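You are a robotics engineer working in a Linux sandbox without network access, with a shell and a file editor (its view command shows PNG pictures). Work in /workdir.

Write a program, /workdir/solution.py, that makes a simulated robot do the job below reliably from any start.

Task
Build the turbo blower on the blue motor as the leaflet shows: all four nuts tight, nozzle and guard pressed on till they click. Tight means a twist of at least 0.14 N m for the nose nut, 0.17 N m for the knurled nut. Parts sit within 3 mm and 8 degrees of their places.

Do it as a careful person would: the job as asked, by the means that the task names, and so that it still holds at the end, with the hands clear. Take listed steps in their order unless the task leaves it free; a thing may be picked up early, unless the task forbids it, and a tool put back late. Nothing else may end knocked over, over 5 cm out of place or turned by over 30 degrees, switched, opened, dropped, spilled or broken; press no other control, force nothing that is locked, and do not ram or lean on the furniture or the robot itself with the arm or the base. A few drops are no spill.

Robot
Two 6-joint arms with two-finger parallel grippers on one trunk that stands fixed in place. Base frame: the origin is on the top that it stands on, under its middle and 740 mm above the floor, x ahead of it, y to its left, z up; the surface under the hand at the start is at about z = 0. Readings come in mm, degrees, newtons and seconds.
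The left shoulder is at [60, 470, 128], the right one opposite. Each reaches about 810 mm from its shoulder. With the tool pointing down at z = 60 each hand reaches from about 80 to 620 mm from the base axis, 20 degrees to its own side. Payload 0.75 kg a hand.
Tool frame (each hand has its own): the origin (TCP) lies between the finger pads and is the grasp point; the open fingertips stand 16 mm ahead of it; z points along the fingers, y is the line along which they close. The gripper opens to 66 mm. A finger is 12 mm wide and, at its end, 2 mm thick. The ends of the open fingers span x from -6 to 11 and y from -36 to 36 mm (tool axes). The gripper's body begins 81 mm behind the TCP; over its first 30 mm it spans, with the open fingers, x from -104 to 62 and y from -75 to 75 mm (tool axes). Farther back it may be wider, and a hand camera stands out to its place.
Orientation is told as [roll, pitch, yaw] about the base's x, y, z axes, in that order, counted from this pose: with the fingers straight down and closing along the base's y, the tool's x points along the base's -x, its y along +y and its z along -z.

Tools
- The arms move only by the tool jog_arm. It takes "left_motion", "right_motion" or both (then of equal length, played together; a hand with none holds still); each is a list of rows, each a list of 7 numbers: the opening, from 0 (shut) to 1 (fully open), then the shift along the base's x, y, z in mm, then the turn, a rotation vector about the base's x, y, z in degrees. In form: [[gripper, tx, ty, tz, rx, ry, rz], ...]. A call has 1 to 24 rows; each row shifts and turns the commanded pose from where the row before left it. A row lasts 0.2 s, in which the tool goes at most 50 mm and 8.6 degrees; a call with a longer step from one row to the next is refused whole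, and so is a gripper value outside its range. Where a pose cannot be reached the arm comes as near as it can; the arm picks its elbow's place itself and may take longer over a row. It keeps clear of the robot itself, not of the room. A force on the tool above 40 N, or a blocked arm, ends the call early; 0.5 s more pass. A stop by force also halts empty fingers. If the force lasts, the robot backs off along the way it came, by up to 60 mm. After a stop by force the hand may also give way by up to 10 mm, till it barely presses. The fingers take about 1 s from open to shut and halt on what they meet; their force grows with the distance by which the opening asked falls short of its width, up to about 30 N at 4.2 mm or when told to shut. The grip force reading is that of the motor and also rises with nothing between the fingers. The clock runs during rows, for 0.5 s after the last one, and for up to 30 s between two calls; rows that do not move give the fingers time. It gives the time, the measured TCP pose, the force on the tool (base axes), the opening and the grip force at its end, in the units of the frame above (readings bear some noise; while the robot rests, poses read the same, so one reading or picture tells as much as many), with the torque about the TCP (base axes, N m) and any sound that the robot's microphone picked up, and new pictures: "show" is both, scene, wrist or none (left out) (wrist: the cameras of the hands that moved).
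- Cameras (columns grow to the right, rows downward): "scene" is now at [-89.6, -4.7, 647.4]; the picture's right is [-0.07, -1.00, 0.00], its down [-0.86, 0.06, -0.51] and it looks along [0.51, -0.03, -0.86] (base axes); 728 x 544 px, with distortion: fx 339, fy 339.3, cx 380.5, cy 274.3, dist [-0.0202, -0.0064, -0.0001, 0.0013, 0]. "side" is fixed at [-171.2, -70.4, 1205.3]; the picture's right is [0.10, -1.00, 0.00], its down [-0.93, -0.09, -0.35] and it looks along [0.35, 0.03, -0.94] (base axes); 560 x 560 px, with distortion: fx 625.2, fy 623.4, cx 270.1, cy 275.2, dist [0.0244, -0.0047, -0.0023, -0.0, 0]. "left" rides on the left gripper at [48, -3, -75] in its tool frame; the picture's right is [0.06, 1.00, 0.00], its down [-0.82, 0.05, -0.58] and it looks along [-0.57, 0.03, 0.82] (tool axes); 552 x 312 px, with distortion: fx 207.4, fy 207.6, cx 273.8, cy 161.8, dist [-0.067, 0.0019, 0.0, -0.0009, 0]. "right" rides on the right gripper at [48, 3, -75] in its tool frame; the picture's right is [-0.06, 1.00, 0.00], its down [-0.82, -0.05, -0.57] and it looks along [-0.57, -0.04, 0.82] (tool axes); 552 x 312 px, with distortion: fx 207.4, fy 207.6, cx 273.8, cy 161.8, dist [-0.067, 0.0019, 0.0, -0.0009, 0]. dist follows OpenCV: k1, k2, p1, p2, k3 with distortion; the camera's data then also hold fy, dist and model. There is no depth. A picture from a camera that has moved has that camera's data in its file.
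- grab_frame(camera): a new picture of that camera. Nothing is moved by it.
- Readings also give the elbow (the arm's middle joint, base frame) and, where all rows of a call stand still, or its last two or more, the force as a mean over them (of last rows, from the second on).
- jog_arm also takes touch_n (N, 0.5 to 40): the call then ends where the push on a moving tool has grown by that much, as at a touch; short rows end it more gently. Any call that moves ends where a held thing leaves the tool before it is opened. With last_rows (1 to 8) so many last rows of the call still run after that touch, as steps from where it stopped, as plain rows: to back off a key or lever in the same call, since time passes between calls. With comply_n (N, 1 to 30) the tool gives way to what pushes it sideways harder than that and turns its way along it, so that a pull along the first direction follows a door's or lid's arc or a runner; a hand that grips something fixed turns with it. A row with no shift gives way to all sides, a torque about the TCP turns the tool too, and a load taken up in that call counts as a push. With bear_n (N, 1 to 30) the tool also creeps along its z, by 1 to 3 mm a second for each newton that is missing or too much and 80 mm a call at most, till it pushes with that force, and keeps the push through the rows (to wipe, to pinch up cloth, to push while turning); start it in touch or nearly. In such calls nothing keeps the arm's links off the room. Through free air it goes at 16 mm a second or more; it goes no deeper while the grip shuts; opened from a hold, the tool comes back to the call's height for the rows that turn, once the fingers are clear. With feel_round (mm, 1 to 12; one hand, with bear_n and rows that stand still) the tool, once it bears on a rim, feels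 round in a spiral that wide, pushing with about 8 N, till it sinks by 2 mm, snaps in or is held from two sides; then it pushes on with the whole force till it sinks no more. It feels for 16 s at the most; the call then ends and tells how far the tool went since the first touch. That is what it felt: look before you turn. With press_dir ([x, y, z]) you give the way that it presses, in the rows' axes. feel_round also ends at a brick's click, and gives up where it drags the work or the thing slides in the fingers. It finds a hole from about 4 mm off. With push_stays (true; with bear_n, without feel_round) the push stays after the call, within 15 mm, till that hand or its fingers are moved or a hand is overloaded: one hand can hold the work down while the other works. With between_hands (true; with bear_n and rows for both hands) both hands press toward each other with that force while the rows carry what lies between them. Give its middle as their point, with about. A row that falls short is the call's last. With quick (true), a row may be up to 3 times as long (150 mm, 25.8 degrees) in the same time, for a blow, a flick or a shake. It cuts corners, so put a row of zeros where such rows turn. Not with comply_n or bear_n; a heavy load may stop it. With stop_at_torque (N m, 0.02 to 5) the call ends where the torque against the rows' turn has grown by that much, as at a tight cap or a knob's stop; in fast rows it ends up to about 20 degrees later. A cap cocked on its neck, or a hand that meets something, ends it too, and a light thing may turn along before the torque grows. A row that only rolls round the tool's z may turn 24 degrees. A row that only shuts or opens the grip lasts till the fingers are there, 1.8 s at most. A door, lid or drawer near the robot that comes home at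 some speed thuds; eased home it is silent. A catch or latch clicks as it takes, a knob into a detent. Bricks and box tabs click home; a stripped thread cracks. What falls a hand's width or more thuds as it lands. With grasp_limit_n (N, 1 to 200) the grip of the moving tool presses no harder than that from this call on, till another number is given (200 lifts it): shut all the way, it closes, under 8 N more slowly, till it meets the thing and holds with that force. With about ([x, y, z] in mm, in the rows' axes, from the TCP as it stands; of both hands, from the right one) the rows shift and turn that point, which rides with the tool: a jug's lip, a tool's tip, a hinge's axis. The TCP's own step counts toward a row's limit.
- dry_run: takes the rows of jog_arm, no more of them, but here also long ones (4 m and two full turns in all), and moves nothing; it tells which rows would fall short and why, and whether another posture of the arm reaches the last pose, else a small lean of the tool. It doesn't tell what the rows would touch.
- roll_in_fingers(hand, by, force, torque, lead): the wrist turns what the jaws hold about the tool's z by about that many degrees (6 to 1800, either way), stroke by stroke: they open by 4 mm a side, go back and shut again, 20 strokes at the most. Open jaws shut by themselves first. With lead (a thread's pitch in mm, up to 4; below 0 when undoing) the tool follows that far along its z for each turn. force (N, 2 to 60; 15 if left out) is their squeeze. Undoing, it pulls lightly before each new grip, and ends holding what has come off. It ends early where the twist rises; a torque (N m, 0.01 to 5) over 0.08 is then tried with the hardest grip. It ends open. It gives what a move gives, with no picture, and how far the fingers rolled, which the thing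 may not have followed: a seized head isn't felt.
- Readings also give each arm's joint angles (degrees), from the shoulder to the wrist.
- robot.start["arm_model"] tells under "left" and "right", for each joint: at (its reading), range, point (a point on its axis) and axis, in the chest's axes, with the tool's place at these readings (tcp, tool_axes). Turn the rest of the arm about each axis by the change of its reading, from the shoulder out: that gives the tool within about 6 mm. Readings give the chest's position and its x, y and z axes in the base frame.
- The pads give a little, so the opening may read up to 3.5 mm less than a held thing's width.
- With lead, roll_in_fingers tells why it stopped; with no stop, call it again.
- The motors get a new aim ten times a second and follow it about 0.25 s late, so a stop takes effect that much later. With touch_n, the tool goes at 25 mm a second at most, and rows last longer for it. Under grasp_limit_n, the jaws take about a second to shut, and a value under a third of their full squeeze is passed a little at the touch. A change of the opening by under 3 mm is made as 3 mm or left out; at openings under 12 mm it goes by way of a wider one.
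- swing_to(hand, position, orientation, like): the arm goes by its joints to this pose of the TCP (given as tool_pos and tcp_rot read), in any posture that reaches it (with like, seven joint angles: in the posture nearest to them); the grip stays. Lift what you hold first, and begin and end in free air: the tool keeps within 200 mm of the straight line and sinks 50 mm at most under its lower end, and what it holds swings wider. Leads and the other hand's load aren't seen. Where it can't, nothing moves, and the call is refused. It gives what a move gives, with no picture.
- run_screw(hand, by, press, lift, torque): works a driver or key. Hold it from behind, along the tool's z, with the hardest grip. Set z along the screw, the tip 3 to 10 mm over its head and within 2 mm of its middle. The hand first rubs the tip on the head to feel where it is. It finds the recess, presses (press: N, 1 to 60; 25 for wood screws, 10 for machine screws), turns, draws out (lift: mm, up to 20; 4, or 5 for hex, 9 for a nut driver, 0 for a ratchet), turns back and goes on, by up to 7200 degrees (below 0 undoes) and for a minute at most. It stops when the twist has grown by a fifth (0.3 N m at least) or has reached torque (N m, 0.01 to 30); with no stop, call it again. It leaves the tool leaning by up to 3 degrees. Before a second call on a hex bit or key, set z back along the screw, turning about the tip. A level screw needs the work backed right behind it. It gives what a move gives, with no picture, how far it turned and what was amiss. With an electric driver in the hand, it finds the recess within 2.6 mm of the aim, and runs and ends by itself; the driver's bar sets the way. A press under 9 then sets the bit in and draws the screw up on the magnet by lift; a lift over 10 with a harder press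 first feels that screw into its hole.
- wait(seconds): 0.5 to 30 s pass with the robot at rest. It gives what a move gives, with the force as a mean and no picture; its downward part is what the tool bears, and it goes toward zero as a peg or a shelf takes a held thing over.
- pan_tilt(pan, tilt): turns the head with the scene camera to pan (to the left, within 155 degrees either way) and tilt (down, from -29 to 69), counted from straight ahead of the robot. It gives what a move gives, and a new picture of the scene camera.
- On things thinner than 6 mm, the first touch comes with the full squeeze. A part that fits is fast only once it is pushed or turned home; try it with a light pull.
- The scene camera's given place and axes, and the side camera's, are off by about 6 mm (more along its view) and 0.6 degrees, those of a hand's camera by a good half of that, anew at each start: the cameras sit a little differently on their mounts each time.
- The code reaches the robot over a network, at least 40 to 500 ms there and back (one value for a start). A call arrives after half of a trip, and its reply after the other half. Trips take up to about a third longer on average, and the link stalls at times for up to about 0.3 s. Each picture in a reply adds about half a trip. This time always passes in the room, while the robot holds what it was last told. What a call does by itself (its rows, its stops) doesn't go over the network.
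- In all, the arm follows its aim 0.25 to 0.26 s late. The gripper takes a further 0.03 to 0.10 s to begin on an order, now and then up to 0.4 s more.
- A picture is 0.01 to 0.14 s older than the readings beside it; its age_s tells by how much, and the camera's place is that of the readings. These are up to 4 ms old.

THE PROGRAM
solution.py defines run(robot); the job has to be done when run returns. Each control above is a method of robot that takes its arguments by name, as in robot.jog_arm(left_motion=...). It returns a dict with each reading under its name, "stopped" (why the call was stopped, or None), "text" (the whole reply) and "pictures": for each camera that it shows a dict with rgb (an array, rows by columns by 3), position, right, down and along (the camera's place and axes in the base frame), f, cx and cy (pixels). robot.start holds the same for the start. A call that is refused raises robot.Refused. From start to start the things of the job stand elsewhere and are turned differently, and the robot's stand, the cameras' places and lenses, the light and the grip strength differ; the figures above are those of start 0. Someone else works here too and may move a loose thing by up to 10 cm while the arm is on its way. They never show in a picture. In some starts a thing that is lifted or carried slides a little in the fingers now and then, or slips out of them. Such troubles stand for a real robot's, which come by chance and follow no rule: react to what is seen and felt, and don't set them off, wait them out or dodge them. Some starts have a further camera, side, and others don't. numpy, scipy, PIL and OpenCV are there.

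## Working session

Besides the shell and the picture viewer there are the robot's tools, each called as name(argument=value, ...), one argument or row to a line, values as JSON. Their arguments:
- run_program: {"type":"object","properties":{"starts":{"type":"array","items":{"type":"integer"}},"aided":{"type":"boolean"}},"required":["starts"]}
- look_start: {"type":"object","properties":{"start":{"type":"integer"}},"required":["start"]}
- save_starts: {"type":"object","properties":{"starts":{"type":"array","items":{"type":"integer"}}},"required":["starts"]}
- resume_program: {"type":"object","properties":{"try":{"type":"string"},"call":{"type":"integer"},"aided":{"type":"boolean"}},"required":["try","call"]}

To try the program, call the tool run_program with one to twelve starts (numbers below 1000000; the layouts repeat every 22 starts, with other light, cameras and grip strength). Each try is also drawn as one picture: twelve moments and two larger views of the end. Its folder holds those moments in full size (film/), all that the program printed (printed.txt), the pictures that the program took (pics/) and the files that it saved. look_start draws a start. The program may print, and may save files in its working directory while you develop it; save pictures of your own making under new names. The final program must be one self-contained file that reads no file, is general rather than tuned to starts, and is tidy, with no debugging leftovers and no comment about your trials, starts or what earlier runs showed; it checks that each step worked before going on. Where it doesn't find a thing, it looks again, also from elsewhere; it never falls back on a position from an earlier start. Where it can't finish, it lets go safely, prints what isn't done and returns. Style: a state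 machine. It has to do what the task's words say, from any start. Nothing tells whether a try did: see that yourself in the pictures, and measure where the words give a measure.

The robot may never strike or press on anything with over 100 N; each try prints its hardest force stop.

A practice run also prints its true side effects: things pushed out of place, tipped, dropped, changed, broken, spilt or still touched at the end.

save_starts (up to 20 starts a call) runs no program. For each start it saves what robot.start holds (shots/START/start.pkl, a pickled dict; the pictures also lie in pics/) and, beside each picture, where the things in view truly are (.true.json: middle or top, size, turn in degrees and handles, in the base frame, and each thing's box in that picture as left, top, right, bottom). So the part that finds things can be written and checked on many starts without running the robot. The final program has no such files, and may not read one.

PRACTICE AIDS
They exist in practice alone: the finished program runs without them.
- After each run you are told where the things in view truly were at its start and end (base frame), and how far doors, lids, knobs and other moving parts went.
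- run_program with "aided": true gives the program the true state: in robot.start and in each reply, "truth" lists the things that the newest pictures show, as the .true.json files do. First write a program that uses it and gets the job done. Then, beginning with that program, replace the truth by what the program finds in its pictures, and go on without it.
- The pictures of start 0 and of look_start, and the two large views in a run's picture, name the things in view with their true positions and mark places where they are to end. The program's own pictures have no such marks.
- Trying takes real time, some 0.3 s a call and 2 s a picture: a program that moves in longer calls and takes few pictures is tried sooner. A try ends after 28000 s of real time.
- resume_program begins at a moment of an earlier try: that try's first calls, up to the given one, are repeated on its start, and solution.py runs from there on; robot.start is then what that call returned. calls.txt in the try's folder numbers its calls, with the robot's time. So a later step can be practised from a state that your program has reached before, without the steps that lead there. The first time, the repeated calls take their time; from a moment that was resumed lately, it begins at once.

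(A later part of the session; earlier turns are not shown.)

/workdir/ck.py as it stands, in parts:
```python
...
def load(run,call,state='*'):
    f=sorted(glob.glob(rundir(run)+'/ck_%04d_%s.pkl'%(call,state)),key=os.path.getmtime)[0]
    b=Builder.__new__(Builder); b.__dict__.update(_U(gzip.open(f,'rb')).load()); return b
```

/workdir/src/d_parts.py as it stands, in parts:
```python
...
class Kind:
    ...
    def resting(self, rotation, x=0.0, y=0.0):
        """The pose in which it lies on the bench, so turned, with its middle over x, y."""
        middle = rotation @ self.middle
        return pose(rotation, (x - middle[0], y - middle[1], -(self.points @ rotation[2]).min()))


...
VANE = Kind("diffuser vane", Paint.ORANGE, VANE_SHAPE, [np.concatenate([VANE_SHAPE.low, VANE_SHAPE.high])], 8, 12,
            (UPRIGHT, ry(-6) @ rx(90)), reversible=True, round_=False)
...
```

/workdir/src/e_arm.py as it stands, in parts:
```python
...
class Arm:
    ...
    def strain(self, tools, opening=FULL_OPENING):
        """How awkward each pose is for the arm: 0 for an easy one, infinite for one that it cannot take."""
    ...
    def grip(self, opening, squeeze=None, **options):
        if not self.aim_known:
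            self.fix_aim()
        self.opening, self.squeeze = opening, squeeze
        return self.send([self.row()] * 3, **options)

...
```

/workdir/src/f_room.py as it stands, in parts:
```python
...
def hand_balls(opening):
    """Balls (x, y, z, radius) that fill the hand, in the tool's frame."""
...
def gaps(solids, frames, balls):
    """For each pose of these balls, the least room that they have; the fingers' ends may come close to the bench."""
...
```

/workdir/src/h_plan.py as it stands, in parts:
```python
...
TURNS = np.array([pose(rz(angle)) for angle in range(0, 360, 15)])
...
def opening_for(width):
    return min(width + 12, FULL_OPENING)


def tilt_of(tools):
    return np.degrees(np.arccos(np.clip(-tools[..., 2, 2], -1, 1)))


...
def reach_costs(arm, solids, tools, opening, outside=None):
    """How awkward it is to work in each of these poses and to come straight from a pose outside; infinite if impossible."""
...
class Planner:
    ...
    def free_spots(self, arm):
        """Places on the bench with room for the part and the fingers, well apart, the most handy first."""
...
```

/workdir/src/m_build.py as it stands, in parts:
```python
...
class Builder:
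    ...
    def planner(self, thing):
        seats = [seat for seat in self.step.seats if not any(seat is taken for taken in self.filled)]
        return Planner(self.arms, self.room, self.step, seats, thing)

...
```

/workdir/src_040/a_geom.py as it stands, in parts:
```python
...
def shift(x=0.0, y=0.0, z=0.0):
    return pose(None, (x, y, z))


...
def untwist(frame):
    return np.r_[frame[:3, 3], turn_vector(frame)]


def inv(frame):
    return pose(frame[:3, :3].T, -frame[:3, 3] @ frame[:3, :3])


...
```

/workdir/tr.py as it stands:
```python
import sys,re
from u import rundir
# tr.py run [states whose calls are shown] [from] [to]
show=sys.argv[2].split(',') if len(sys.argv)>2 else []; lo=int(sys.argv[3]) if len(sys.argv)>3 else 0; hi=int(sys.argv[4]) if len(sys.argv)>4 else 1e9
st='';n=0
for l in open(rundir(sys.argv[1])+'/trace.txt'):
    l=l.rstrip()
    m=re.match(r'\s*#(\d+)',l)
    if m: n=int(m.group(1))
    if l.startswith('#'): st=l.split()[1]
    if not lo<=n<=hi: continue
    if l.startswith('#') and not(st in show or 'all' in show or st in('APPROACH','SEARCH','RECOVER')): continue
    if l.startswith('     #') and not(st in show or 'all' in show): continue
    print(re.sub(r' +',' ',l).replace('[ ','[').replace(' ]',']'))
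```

View /workdir/v/a.png

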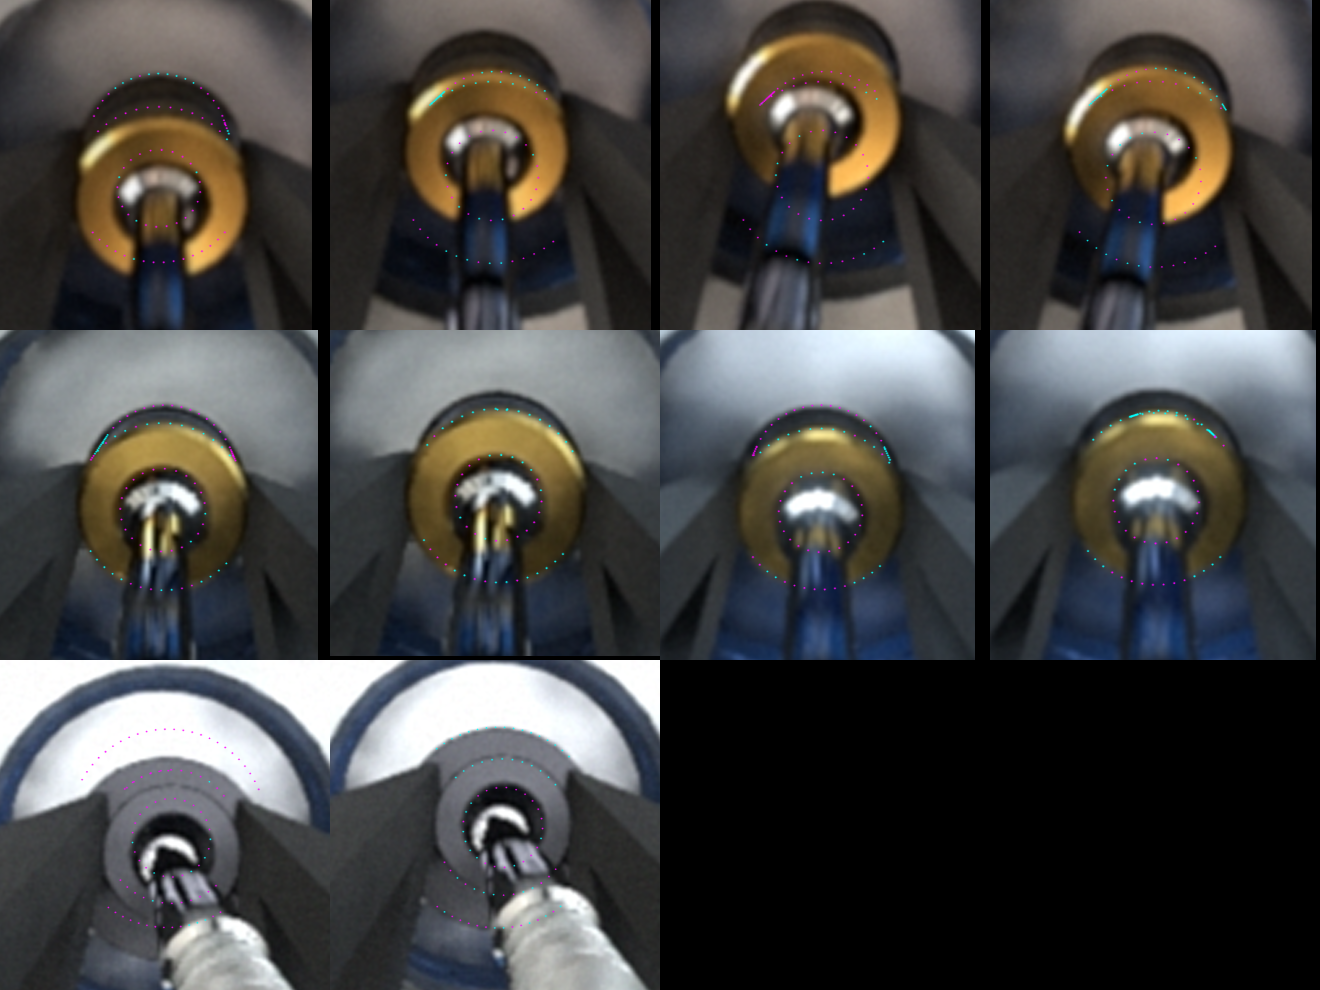

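```bash
cd /workdir && for f in runs/040_*/trace.txt runs/044_*/trace.txt; do grep -m1 "on_motor foil" $f | sed 's/  */ /g; s/on_motor foil bearing share//; s/yaw.*tilt/tilt/' | cut -c1-170; done; python tr.py 44_23 all 255 292 | cut -c1-200
```

```text
  0.69 n 41 seen 1.00 [ 0.3 -0.6 -0.1 0.2 0.1 0. ] near 0.69 far 0.71 [ 2.8 1.5 11.2 -1.1 2.1 -0. ] at [313.2 -0.2 65.9] TRUE c[320. 0. 69.] z[57. 80.] tilt 1
  0.59 n 35 seen 1.00 [-0.3 -1.8 -0. 0.7 -0.1 0. ] near 0.59 far 0.95 [-0.6 -2. 10.6 1.5 -0.5 -0. ] at [320.7 50.7 61.2] TRUE c[320. 50. 59.] z[48. 70.] tilt 0
  0.73 n 36 seen 1.00 [ 0.3 1.3 -0.1 -0.5 0.1 0. ] near 0.73 far 1.00 [ 0.5 0.6 11.4 -0.5 0.4 -0. ] at [318.6 -48.3 63.8] TRUE c[320. -50. 59.] z[48. 70.] tilt 0
  0.92 n 45 seen 1.00 [-1. 0.1 -0.1 -0. -0.4 0. ] near 0.92 far 0.96 [-0.1 1. 11.1 -0.8 -0.1 -0. ] at [330. -49.7 67.6] TRUE c[320. -50. 69.] z[58. 80.] tilt 1
  0.76 n 45 seen 1.00 [-1.2 0.9 0.1 -0.3 -0.4 -0. ] near 0.76 far 0.80 [-1. 0.9 3.3 -0.6 -0.8 0. ] at [265.8 -52.6 64.2] TRUE c[270. -50. 69.] z[58. 80.] tilt 1
  0.73 n 43 seen 1.00 [-0.3 -0.3 -0.1 0. -0.1 0. ] near 0.73 far 0.92 [-3.2 -0.2 9.7 0.2 -2.7 0. ] at [324.6 49.5 62.8] TRUE c[320. 50. 59.] z[48. 70.] tilt 0
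  0.69 n 41 seen 1.00 [ 2.1 -0.6 -0.1 0.2 0.8 0. ] near 0.69 far 0.95 [ 2.1 -1.2 8.7 1. 1.6 0. ] at [319.1 49.4 63.8] TRUE c[320. 50. 59.] z[48. 70.] tilt 0
  0.63 n 37 seen 1.00 [-0.6 -0.7 -0.1 0.2 -0.2 0. ] near 0.63 far 0.90 [-2.6 -0. 1.9 0.1 -2. -0. ] at [270.9 49.8 63.4] TRUE c[270. 50. 59.] z[48. 70.] tilt 0
  0.78 n 46 seen 1.00 [ 0.4 -0.3 0. 0.1 0.1 0. ] near 0.78 far 0.80 [ 0.4 -0.3 -0.1 0.2 0.2 -0. ] at [320.6 49.9 63.7] TRUE c[320. 50. 68.] z[57. 80.] tilt 2
  0.69 n 41 seen 1.00 [-0.2 -0.6 -0.2 0.2 -0. -0. ] near 0.69 far 0.97 [-2.7 -1.4 9.3 1.2 -2.2 -0. ] at [319. 48.1 61.2] TRUE c[320. 50. 59.] z[48. 70.] tilt 0
  0.90 n 53 seen 1.00 [-3. 0.3 -0.1 -0.1 -1.2 -0. ] near 0.90 far 0.95 [-3. 0.3 2.4 -0.3 -2.6 -0. ] at [ 268. -100.1 67.7] TRUE c[ 270. -100. 59.] z[48. 70.] tilt 0
  0.73 n 36 seen 1.00 [ 0.2 -1.2 -0. 0.5 0.1 0. ] near 0.73 far 0.96 [-0.2 -1. 11.7 0.8 -0.2 -0. ] at [320. -57.5 61.7] TRUE c[320. -50. 60.] z[49. 71.] tilt 1
  0.58 n 34 seen 1.00 [-0.7 -0.8 -0.2 0.2 -0.2 -0. ] near 0.58 far 0.93 [-2.9 -1.6 7.3 1.2 -2.2 0. ] at [318.5 48. 63.9] TRUE c[320. 50. 59.] z[48. 70.] tilt 0
  0.86 n 42 seen 1.00 [-0.5 -0.9 0. 0.4 -0.2 -0. ] near 0.86 far 0.86 [-0.6 -0.8 0.9 0.6 -0.4 -0. ] at [319.3 -49.5 64.7] TRUE c[320. -50. 69.] z[58. 80.] tilt 1
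  0.82 n 40 seen 1.00 [ 0.9 0. -0.1 -0. 0.3 -0. ] near 0.82 far 1.00 [ 0.3 0.5 9. -0.3 0.3 -0. ] at [322. -49. 65.6] TRUE c[320. -50. 67.] z[56. 79.] tilt 0
  0.68 n 40 seen 1.00 [ 0.9 -0.2 -0.1 0.1 0.3 0. ] near 0.68 far 0.93 [ 2.5 -1.9 7.9 1.5 2. 0. ] at [325.2 52. 64.3] TRUE c[320. 50. 59.] z[48. 70.] tilt 0
  0.66 n 39 seen 1.00 [-0.2 0.1 -0.1 -0.1 -0. 0. ] near 0.66 far 0.92 [-3. 0. 10.1 0.1 -2.4 0. ] at [322.5 1.3 67. ] TRUE c[320. 0. 67.] z[56. 78.] tilt 1
  0.80 n 47 seen 1.00 [-1.9 0.3 -0.1 -0.1 -0.6 0. ] near 0.80 far 0.95 [-2. 0.2 11.5 -0.2 -1.4 0. ] at [325.6 -1.9 61.2] TRUE c[320. 0. 59.] z[48. 70.] tilt 0
  0.88 n 52 seen 1.00 [ 0.3 -0.9 -0.1 0.4 0.1 0. ] near 0.88 far 0.92 [ 0.4 -0.7 -2. 0.6 0.4 -0. ] at [322.6 95.4 67. ] TRUE c[320. 100. 69.] z[58. 80.] tilt 0
  0.68 n 40 seen 1.00 [ 0.7 -0.2 0.1 0. 0.3 0. ] near 0.68 far 0.69 [ 0.4 0. 1.7 -0. 0.4 0. ] at [317.8 51.6 65. ] TRUE c[320. 50. 67.] z[56. 79.] tilt 1
  0.63 n 37 seen 1.00 [-0.5 -0.5 -0.3 0.2 -0.1 0. ] near 0.63 far 0.71 [ 0.2 0.1 -4.3 -0.3 0.2 -0. ] at [ 313.8 -102.6 64.1] TRUE c[ 320. -100. 59.] z[48. 70.] tilt 0
  0.68 n 40 seen 1.00 [ 1.7 1.1 -0.2 -0.4 0.7 -0. ] near 0.68 far 0.92 [ 2. 1.9 10. -1.4 1.6 0. ] at [319.5 0.5 63.3] TRUE c[320. 0. 61.] z[49. 72.] tilt 2
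  0.66 n 39 seen 1.00 [-0.5 -0.2 -0.2 0.1 -0.1 0. ] near 0.66 far 0.95 [-3.4 -0. 8.9 -0. -2.9 0. ] at [324.5 49.9 61. ] TRUE c[320. 50. 59.] z[48. 70.] tilt 0
 #255 r rows 4 w 7.0 gf 33 F [7. 14. -1.] rel [-1. -0.5 0.2 -0.1 0.6 -0.2]
 #256 r rows 5 w 7.0 gf 32 F [7. 16. 0.] rel [-0.9 -0. 0.9 -0. 0.7 0.]
 #257 r rows 3 w 7.7 gf 6 F [6. 17. -1.] rel [-0.9 -0.2 0.8 0.2 0.7 0.1]
 #258 r rows 3 w 7.7 gf 6 F [-4. -3. 6.] rel [-0.7 -0.1 -0.5 0.3 0.7 0.]
#258 RELEASE diffuser vane left 11 cpu 44
 #259 r rows 3 w 16.7 gf 0 F [-2. -4. -1.] at [324. -101. 103.]
 #260 r rows 4 w 16.7 gf 0 F [-0. -0. -8.] at [325. -103. 131.]
#260 CHECK diffuser vane left 11 cpu 44
 #261 r rows 14 w 66.0 gf 0 F [9. 12. 2.] at [323. -161. 143.]
 on_motor diffuser vane share 0.94 n 47 seen 0.89 [0.2 0.1 -1.2 0.7 0. -0.3] at [322.7 -100.3 86.6] TRUE c[320. -102. 88.] z[76. 100.] yaw -30 tilt 0
#261 NEXT diffuser vane left 10 cpu 45
#262 APPROACH diffuser vane left 10 cpu 46
 #263 r rows 15 w 66.0 gf 0 F [3. 2. -6.] at [293. -471. 290.]
 #264 l rows 22 w 20.5 gf 0 F [-22. 23. -4.] at [442. 31. 81.]
 examine diffuser vane share 0.61 n 52 seen 1.00 [2.6 -1. 22.6 -18. -170.7 -0.] at [430.3 6.9 2.4] TRUE c[428. 5. 3.] z[-3. 10.] yaw 80 tilt 90
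#264 SHOVE diffuser vane left 10 cpu 47
 #265 l rows 20 w 0.0 gf 26 F [17. -13. -3.] at [423. 71. 64.]
 examine diffuser vane share 0.87 n 48 seen 0.89 [0.7 -0.3 -0.6 -0.4 -4.1 0.] at [429.7 8.2 2.2] TRUE c[428. 5. 3.] z[-3. 10.] yaw 80 tilt 90
 #266 l rows 11 w 0.0 gf 26 F [-14. 12. 3.] at [416. 40. 19.]
 #267 l rows 17 w 0.0 gf 26 F [-20. 17. 1.] at [445. -11. 19.]
 #268 l rows 9 w 0.0 gf 25 F [18. -17. -3.] at [449. 23. 62.]
#268 APPROACH diffuser vane left 10 cpu 57
 #269 l rows 21 w 66.0 gf 0 F [11. 1. 7.] at [290. 471. 290.]
 #270 r rows 22 w 42.0 gf 0 F [-17. -19. -2.] at [458. -49. 74.]
 examine diffuser vane share 0.84 n 71 seen 1.00 [-0.1 -1.1 0.7 0.1 0.6 -0.] at [458.7 -12.8 2.] TRUE c[457. -15. 3.] z[-3. 10.] yaw 74 tilt 90
#270 APPROACH diffuser vane left 10 cpu 58
 #271 r rows 7 w 42.0 gf 0 F [-18. -21. -3.] at [461. -22. 73.]
 examine diffuser vane share 0.86 n 69 seen 1.00 [0.4 -0.8 0.2 -0. -1. -0.] at [459. -12.6 1.2] TRUE c[457. -15. 3.] z[-3. 10.] yaw 74 tilt 90
#271 GRASP diffuser vane left 10 cpu 59
 #272 r rows 6 w 42.0 gf 0 F [5. 4. 6.] rel [-4.3 -0.2 -18.2 0. 0.3 0.3]
 sharpen diffuser vane share 0.86 n 69 seen 1.00 [-0.4 0.4 0.1 0.1 -0.6 0.] at [458.7 -13.1 0.8] TRUE c[457. -15. 3.] z[-3. 10.] yaw 74 tilt 90
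 #273 r rows 2 w 42.0 gf 0 F [-15. -17. -2.] rel [1.8 -4.1 -9.3 1.5 1.1 0.3]
 #274 r rows 2 w 42.0 gf 0 F [-11. -11. -5.] rel [0.8 -0.6 -15.2 1. 0.4 0.2]
 #275 r rows 7 w 42.0 gf 0 F [-8. -8. 2.] rel [-0.9 1.8 -3.3 -0.1 -0.1 -0.1]
 #276 r rows 3 w 0.0 gf 26 F [13. 15. 10.] rel [0. 4.3 -5. -0.5 -0.1 -0.5]
!! the fingers have not closed on the diffuser vane
#276 RECOVER diffuser vane left 10 cpu 59
 #278 r rows 3 w 20.0 gf 0 F [2. 2. 1.] at [459. -10. 24.]
 #279 r rows 8 w 20.0 gf 0 F [-0. -1. -8.] at [458. -15. 62.]
#279 NEXT diffuser vane left 10 cpu 59
#280 APPROACH diffuser vane left 10 cpu 60
 #281 r rows 5 w 42.0 gf 0 F [22. 24. 1.] at [458. -20. 73.]
 examine diffuser vane share 0.95 n 76 seen 1.00 [0.1 -0.5 -0.5 0.1 0.5 -0.] at [457.3 -19.5 0.6] TRUE c[455. -22. 3.] z[-3. 10.] yaw 75 tilt 90
#281 GRASP diffuser vane left 10 cpu 61
 #282 r rows 6 w 42.0 gf 0 F [22. 26. 0.] rel [1.2 -1. -14.9 0.2 0. 0.3]
 sharpen diffuser vane share 0.81 n 65 seen 1.00 [0.2 0.4 0.5 0. -0.2 0.] at [456.9 -19.2 0.2] TRUE c[455. -22. 3.] z[-3. 10.] yaw 75 tilt 90
 #283 r rows 7 w 42.4 gf 1 F [14. 15. 14.] rel [-0.4 -0.2 0.9 -0. -0.1 -0.1]
 #284 r rows 3 w 28.8 gf 32 F [12. 12. 13.] rel [-1. -1. 1.4 -0. -0.2 0.1]
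 #285 r rows 2 w 28.8 gf 32 F [-3. -4. -6.] rel [-0.2 0.7 -2.2 -0.1 -0.2 -0.1]
 #286 r rows 8 w 28.8 gf 33 F [0. 0. -8.] rel [0.3 -1.2 -48. 0.3 0.1 -0.2]
 in_hand diffuser vane share 0.74 n 59 seen 1.00 [0.2 0.2 -0.7 -0. 0.8 -0.2] near 0.74 far 0.89 [0.2 0.3 -1.1 -5.1 0.7 -0.3] at [455.2 -24.4 49.2] TRUE c[452. -27. 53.] z[46. 59.] yaw 75 tilt 90
#286 CARRY diffuser vane left 10 cpu 61
!! there is no place for the diffuser vane
#286 RECOVER diffuser vane left 10 cpu 61
 #288 r rows 3 w 28.8 gf 33 F [2. -0. -4.] rel [-0.9 -51.1 0.6 0.2 0.5 0.]
 #289 r rows 8 w 28.8 gf 33 F [-15. -15. -6.] rel [-2. -82. 1.7 0.6 0.5 0.5]
#289 CARRY diffuser vane left 10 cpu 61
!! there is no place for the diffuser vane
#289 RECOVER diffuser vane left 10 cpu 61
 #291 r rows 3 w 28.8 gf 33 F [22. 22. 4.] rel [-2.5 -79.5 2.1 0.8 0.7 0.6]
#291 CARRY diffuser vane left 10 cpu 61
!! there is no place for the diffuser vane
#291 RECOVER diffuser vane left 10 cpu 61
```

```bash
cd /workdir && sed -n 276,290p src/m_build.py; cat > t1.py <<'E'
from dv import *
import ck
b=ck.load('44_23',286,'CARRY'); p=b.planner(b.thing); arm=b.arm; hold=b.hold
print(untwist(hold),b.width, 'pose',b.thing.pose, 'tool',arm.tool)
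for number,spot in enumerate(p.free_spots(arm)):
    for rest in VANE.rests:
        parts=shift(*spot)@TURNS@VANE.resting(rest); tools=parts@inv(hold)
        c=reach_costs(arm,p.solids,tools,opening_for(b.width))
        print(spot,'tilt',tilt_of(tools)[0].round(),'strain',arm.strain(tools).min().round(1),'gap',gaps(p.solids,tools,hand_balls(42)).max().round(1),'cost',c.min().round(1),'grip',[p.grip(parts[i],0,True).cost for i in np.argsort(c)[:2]])
    if number>1: break
E
python t1.py; cat src/f_room.py | sed -n 1,168p
```

```text
        lifted = shift(z=5) @ arm.aimed
        arm.slide(lifted, 3, rest=0)
        view = arm.slide(lifted @ shift(z=5 - BACK_OFF), 8, look=True)
        if remoteness(self.hold, squared(kind, self.hold)) > 4:
            self.hold = max(self.hold, squared(kind, self.hold), key=lambda hold: in_hand(view, kind, hold).share)
        self.check_hold(view)
        thing.level, thing.failed_grips, self.misses, self.lost_at = 0.0, [], 0, None
        return State.CARRY

    def carry(self):
        """Bring the part over its seat, or over a free spot from which it can be taken in a better way."""
        choice = self.planner(self.thing).put(self.arm, self.hold, self.width, self.misses < 2)
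        if not choice.arm:
            raise Blocked("there is no place for the %s" % self.thing.kind.name)
        self.choice = choice
[-11.7   0.2  16.1  69.   69.9  69.5] 30.0 pose [[  0.3  -0.    1.  445.9]
 [  1.   -0.1  -0.3 -16.5]
 [  0.1   1.   -0.    0.7]
 [  0.    0.    0.    1. ]] tool [[ -1.    0.3   0.  454.7]
 [  0.3   1.    0.1 -26.5]
 [  0.    0.1  -1.   65.4]
 [  0.    0.    0.    1. ]]
[ 450. -405.    0.] tilt 90.0 strain 0.0 gap -101.0 cost inf grip [np.float64(0.7009876543209876), np.float64(0.7009876543209876)]
[ 450. -405.    0.] tilt 174.0 strain inf gap -249.7 cost inf grip [np.float64(11.517874350742343), np.float64(11.517874350742343)]
[ 405. -420.    0.] tilt 90.0 strain 0.0 gap -101.0 cost inf grip [np.float64(0.7009876543209876), np.float64(0.7009876543209876)]
[ 405. -420.    0.] tilt 174.0 strain inf gap -249.7 cost inf grip [np.float64(11.517874350742343), np.float64(11.517874350742343)]
[ 360. -435.    0.] tilt 90.0 strain 0.0 gap -101.0 cost inf grip [np.float64(0.7009876543209876), np.float64(0.7009876543209876)]
[ 360. -435.    0.] tilt 174.0 strain inf gap -249.7 cost inf grip [np.float64(11.517874350742343), np.float64(11.517874350742343)]
# ---------------------------------------------------------------- the room and the ways through it

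def solid(points):
    """The upright cylinder or box round these points: x, y, the way of a side, half sides, radius, bottom, top."""
    flat = points[:, :2].astype(np.float32)
    middle, sides, angle = cv2.minAreaRect(flat)
    centre, radius = cv2.minEnclosingCircle(flat)
    heights = points[:, 2].min(), points[:, 2].max()
    if np.pi * radius ** 2 < sides[0] * sides[1]:
        return [*centre, 1, 0, 0, 0, radius, *heights]
    return [*middle, *spokes(angle)[:2], sides[0] / 2, sides[1] / 2, 0, *heights]


def distances(solids, points):
    """From each point to each solid; negative inside."""
    x, y, cos, sin, half_x, half_y, radius, bottom, top = solids.T.astype(np.float32)
    points = points.astype(np.float32)[..., None]
    dx, dy = points[..., 0, :] - x, points[..., 1, :] - y
    a, b = np.abs(dx * cos + dy * sin) - half_x, np.abs(dy * cos - dx * sin) - half_y
    flat = np.hypot(np.maximum(a, 0), np.maximum(b, 0)) + np.minimum(np.maximum(a, b), 0) - radius
    rise = np.maximum(bottom - points[..., 2, :], points[..., 2, :] - top)
    return np.hypot(np.maximum(flat, 0), np.maximum(rise, 0)) + np.minimum(np.maximum(flat, rise), 0)


def clash(thing, other):
    """Whether two things would fill the same place, so that only one of them can be real."""
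    return any(distances(np.array([solid(hull) for hull in a.hulls]), b.middle).min() < 0
               for a, b in ((thing, other), (other, thing)))


def hand_balls(opening):
    """Balls (x, y, z, radius) that fill the hand, in the tool's frame."""
    finger = [((0, 3.5, 7), 1.2, 14.5, 1.6), ((-2, 3, 8), 3.3, 8, 2.7), ((-3.5, 7), 5.8, 0, 4.4), ((-6, 7), 8.5, -10, 6.3),
              ((-11, 7), 12, -22, 8.5), ((-16, 9), 15.5, -36, 10), ((-19, 0, 17), 17, -50, 11.5), ((-12, 8), 17, -64, 12)]
    balls = [(x, side * (opening / 2 + y), z, radius) for xs, y, z, radius in finger for x in xs for side in (-1, 1)]
    balls += [(x, y, -87, 17) for x in (-13, 13) for y in (-62, -41, -20, 0, 20, 41, 62)]
    balls += [(48, 0, -79, 12), (33, 0, -82, 6), (-88, -10, -110, 25), (-88, 10, -110, 25), (-50, 0, -118, 14),
              (0, 0, -120, 35), (0, 0, -160, 38), (0, 0, -200, 38)]
    return np.array(balls, float)


def load_balls(kind, hold):
    """Points all over a held part, as balls without a radius."""
    points = np.concatenate([np.concatenate([hull, hull[::2] - (hull[::2] - hull.mean(0)) * (0.55, 0.55, 0)])
                             for hull in kind.hulls])
    return np.c_[carry(hold, points), np.zeros(len(points))]


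def placed(frames, balls):
    return np.einsum("...ij,nj->...ni", frames[..., :3, :3], balls[:, :3]) + frames[..., None, :3, 3]


def gaps(solids, frames, balls):
    """For each pose of these balls, the least room that they have; the fingers' ends may come close to the bench."""
    centres = placed(frames, balls)
    gap = (centres[..., 2] - balls[:, 3] + 7 * (balls[:, 3] < 5)).min(-1)
    if centres.size and len(solids):
        low, high = centres.reshape(-1, 3).min(0), centres.reshape(-1, 3).max(0)
        near = solids[distances(solids, (low + high) / 2) < norm(high - low) / 2 + 50]
        if len(near):
            gap = np.minimum(gap, (distances(near, centres).min(-1) - balls[:, 3]).min(-1))
    return gap


TRUNK_HULLS = [drum(34, z, z + 100) - (0.2 * z + 10, 0, 0) for z in range(0, 700, 100)]
ROBOT_HULLS = [drum(56, 0, 30), *TRUNK_HULLS[:2]] + [
    hull + (*shoulder[:2], 0) for shoulder in SHOULDERS.values()
    for hull in (drum(110, 0, 22), drum(68, 0, 170), block((-200, 0), (-62, 62), (0, 80)))]
MOTOR_HULLS = [drum(PLATE_RADIUS + 0.5, -13, 0), drum(64, -PLATE_HEIGHT, -13),
               block((-86, 86), (-86, 86), (-PLATE_HEIGHT, 12 - PLATE_HEIGHT))]
SPIKE_HULLS = [drum(4, 0, SHAFT_TOP)] + [carry(stud, drum(4.5, 0, STUD_TOP)) for stud in STUDS]


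RACK_HULL = block((-23, 23), (-126, 126), (0, 10))
LEAFLET_HULL = np.concatenate([block((x,), (-214, 214), (z,)) for x, z in ((0, 0), (134, 270), (196, 0))])
LEAFLET_STAIRS = [block((134 * low / 270, 196), (-214, 214), (0, low + 30)) for low in range(0, 270, 30)]


class Room:
    """What is known to stand on the bench."""

    def __init__(self):
        self.motor = self.rack = self.leaflet = None
        self.loose, self.built = [], []

    def screens(self):
        """What hides the bench and has no loose part in front of it."""
        return ([carry(self.motor, MOTOR_HULLS[0]), carry(self.leaflet, LEAFLET_HULL)]
                + [hull for thing in self.built for hull in thing.hulls])

    def fixtures(self):
        return ROBOT_HULLS + [carry(self.motor, hull) for hull in MOTOR_HULLS + SPIKE_HULLS] + [carry(self.rack, RACK_HULL)]

    def solids(self, without=None):
        hulls = self.fixtures() + TRUNK_HULLS[2:] + [carry(self.leaflet, hull) for hull in LEAFLET_STAIRS]
        hulls += self.all_hulls(without)
        if without and without.level:
            hulls[len(ROBOT_HULLS)] -= 7 * UP  # the fingers' ends may come close to the plate for a part that lies on it
        return np.array([solid(hull) for hull in hulls])

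    def all_hulls(self, without=None):
        return [hull for thing in self.loose + self.built if thing is not without for hull in thing.hulls]


def sight_gaps(solids, points, eyes):
    """How widely the lines of sight from points to eyes pass the solids."""
    ways = eyes - points
    lengths = np.minimum(np.array([12, 26, 42, 60, 80, 105, 135]), norm(ways)[..., None])
    return distances(solids, points[..., None, :] + unit(ways)[..., None, :] * lengths[..., None]).min((-1, -2))


class Blocked(Exception):
    """There is no way to do what was planned."""


def raised(arm, joints, level, aside=(0, 0)):
    """The same posture with the tool at this level or above, drawn in if the arm would be stretched."""
    tool = arm.tool_at(joints)
    if tool[2, 3] >= level and not any(aside):
        return joints
    tool = shift(*aside, max(level - tool[2, 3], 0)) @ tool
    wrist = tool[:3, 3] - HAND * tool[:3, 2] - SHOULDERS[arm.side]
    excess = norm(wrist[:2]) - np.sqrt(max(595 ** 2 - wrist[2] ** 2, 1))
    return np.clip(arm.solve(shift(*-max(excess, 0) * unit(wrist[:2])) @ tool), JOINT_LOW, JOINT_HIGH)


def spaced(arm, corners, pace):
    """Joint angles along straight lines through the corners, one set to a row, starting and ending gently."""
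    fine = np.concatenate([np.linspace(a, b, 24) for a, b in zip(corners, corners[1:])])
    tools = arm.tool_at(fine)
    turns = np.degrees(Rotation.from_matrix(tools[1:, :3, :3] @ np.swapaxes(tools[:-1, :3, :3], 1, 2)).magnitude())
    steps = np.maximum(norm(np.diff(tools[:, :3, 3], axis=0)), np.maximum(5.4 * turns, 4 * np.abs(np.diff(fine, axis=0)).max(1)))
    way = np.r_[0, np.cumsum(steps + 1e-6)]
    marks = [0.0]
    while marks[-1] < way[-1]:
        marks.append(marks[-1] + min(pace, 14 + 0.8 * marks[-1], 8 + 0.4 * (way[-1] - marks[-1])))
    return np.stack([np.interp(np.array(marks) * way[-1] / marks[-1], way, angles) for angles in fine.T], 1)


def ways(arm, start, goal):
    """The corners of ways between two postures: up, across and down at rising levels, and then roundabout ones."""
    for level in (0, 70, 110, 150, 190, 230, 270, 320):
        yield [start, raised(arm, start, level), raised(arm, goal, level), goal]
    random = np.random.default_rng(0)
    for spread in np.linspace(25, 90, 50):
        level, aside = random.uniform(160, 320), random.normal(0, spread, (2, 2)) * random.choice((0, 1, 1), (2, 1))
        yield [start, raised(arm, start, level, aside[0]), raised(arm, goal, level, aside[1]), goal]


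def route(arm, solids, goal, balls, opening, margin, pace):
    """The first way to these joint angles that keeps the margin, or near its ends as much of it as there is."""
    best, most = None, -np.inf
    for number, corners in enumerate(ways(arm, arm.goal - arm.trim, goal)):
        path = spaced(arm, corners, 12)
        elbow, wrist, tools = chain(arm.side, path + arm.offsets)
        forearm = elbow + (wrist - elbow) * np.linspace(0.1, 0.9, 5)[:, None, None]
        gap = np.min([gaps(solids, tools, balls), distances(solids, forearm).min((0, 2)) - 42,
                      base_gap(arm.side, path, opening)], 0)
        from_ends = [norm(tools[:, :3, 3] - tools[end, :3, 3]) for end in (0, -1)]
        needed = np.minimum(margin, np.minimum(gap[0] + 0.1 * from_ends[0], gap[-1] + 0.1 * from_ends[1]) - 3)
        spare = (gap - needed).min()
        if spare > most and (spare >= 0 or gap.min() > min(gap[0], gap[-1], 6) - 2):
            best, most = corners, spare
        if most >= (0 if number < 7 else -5):
            break
    if best is None:
        raise Blocked("no clear way for the %s arm" % arm.side)
    return spaced(arm, best, pace)[1:]
```

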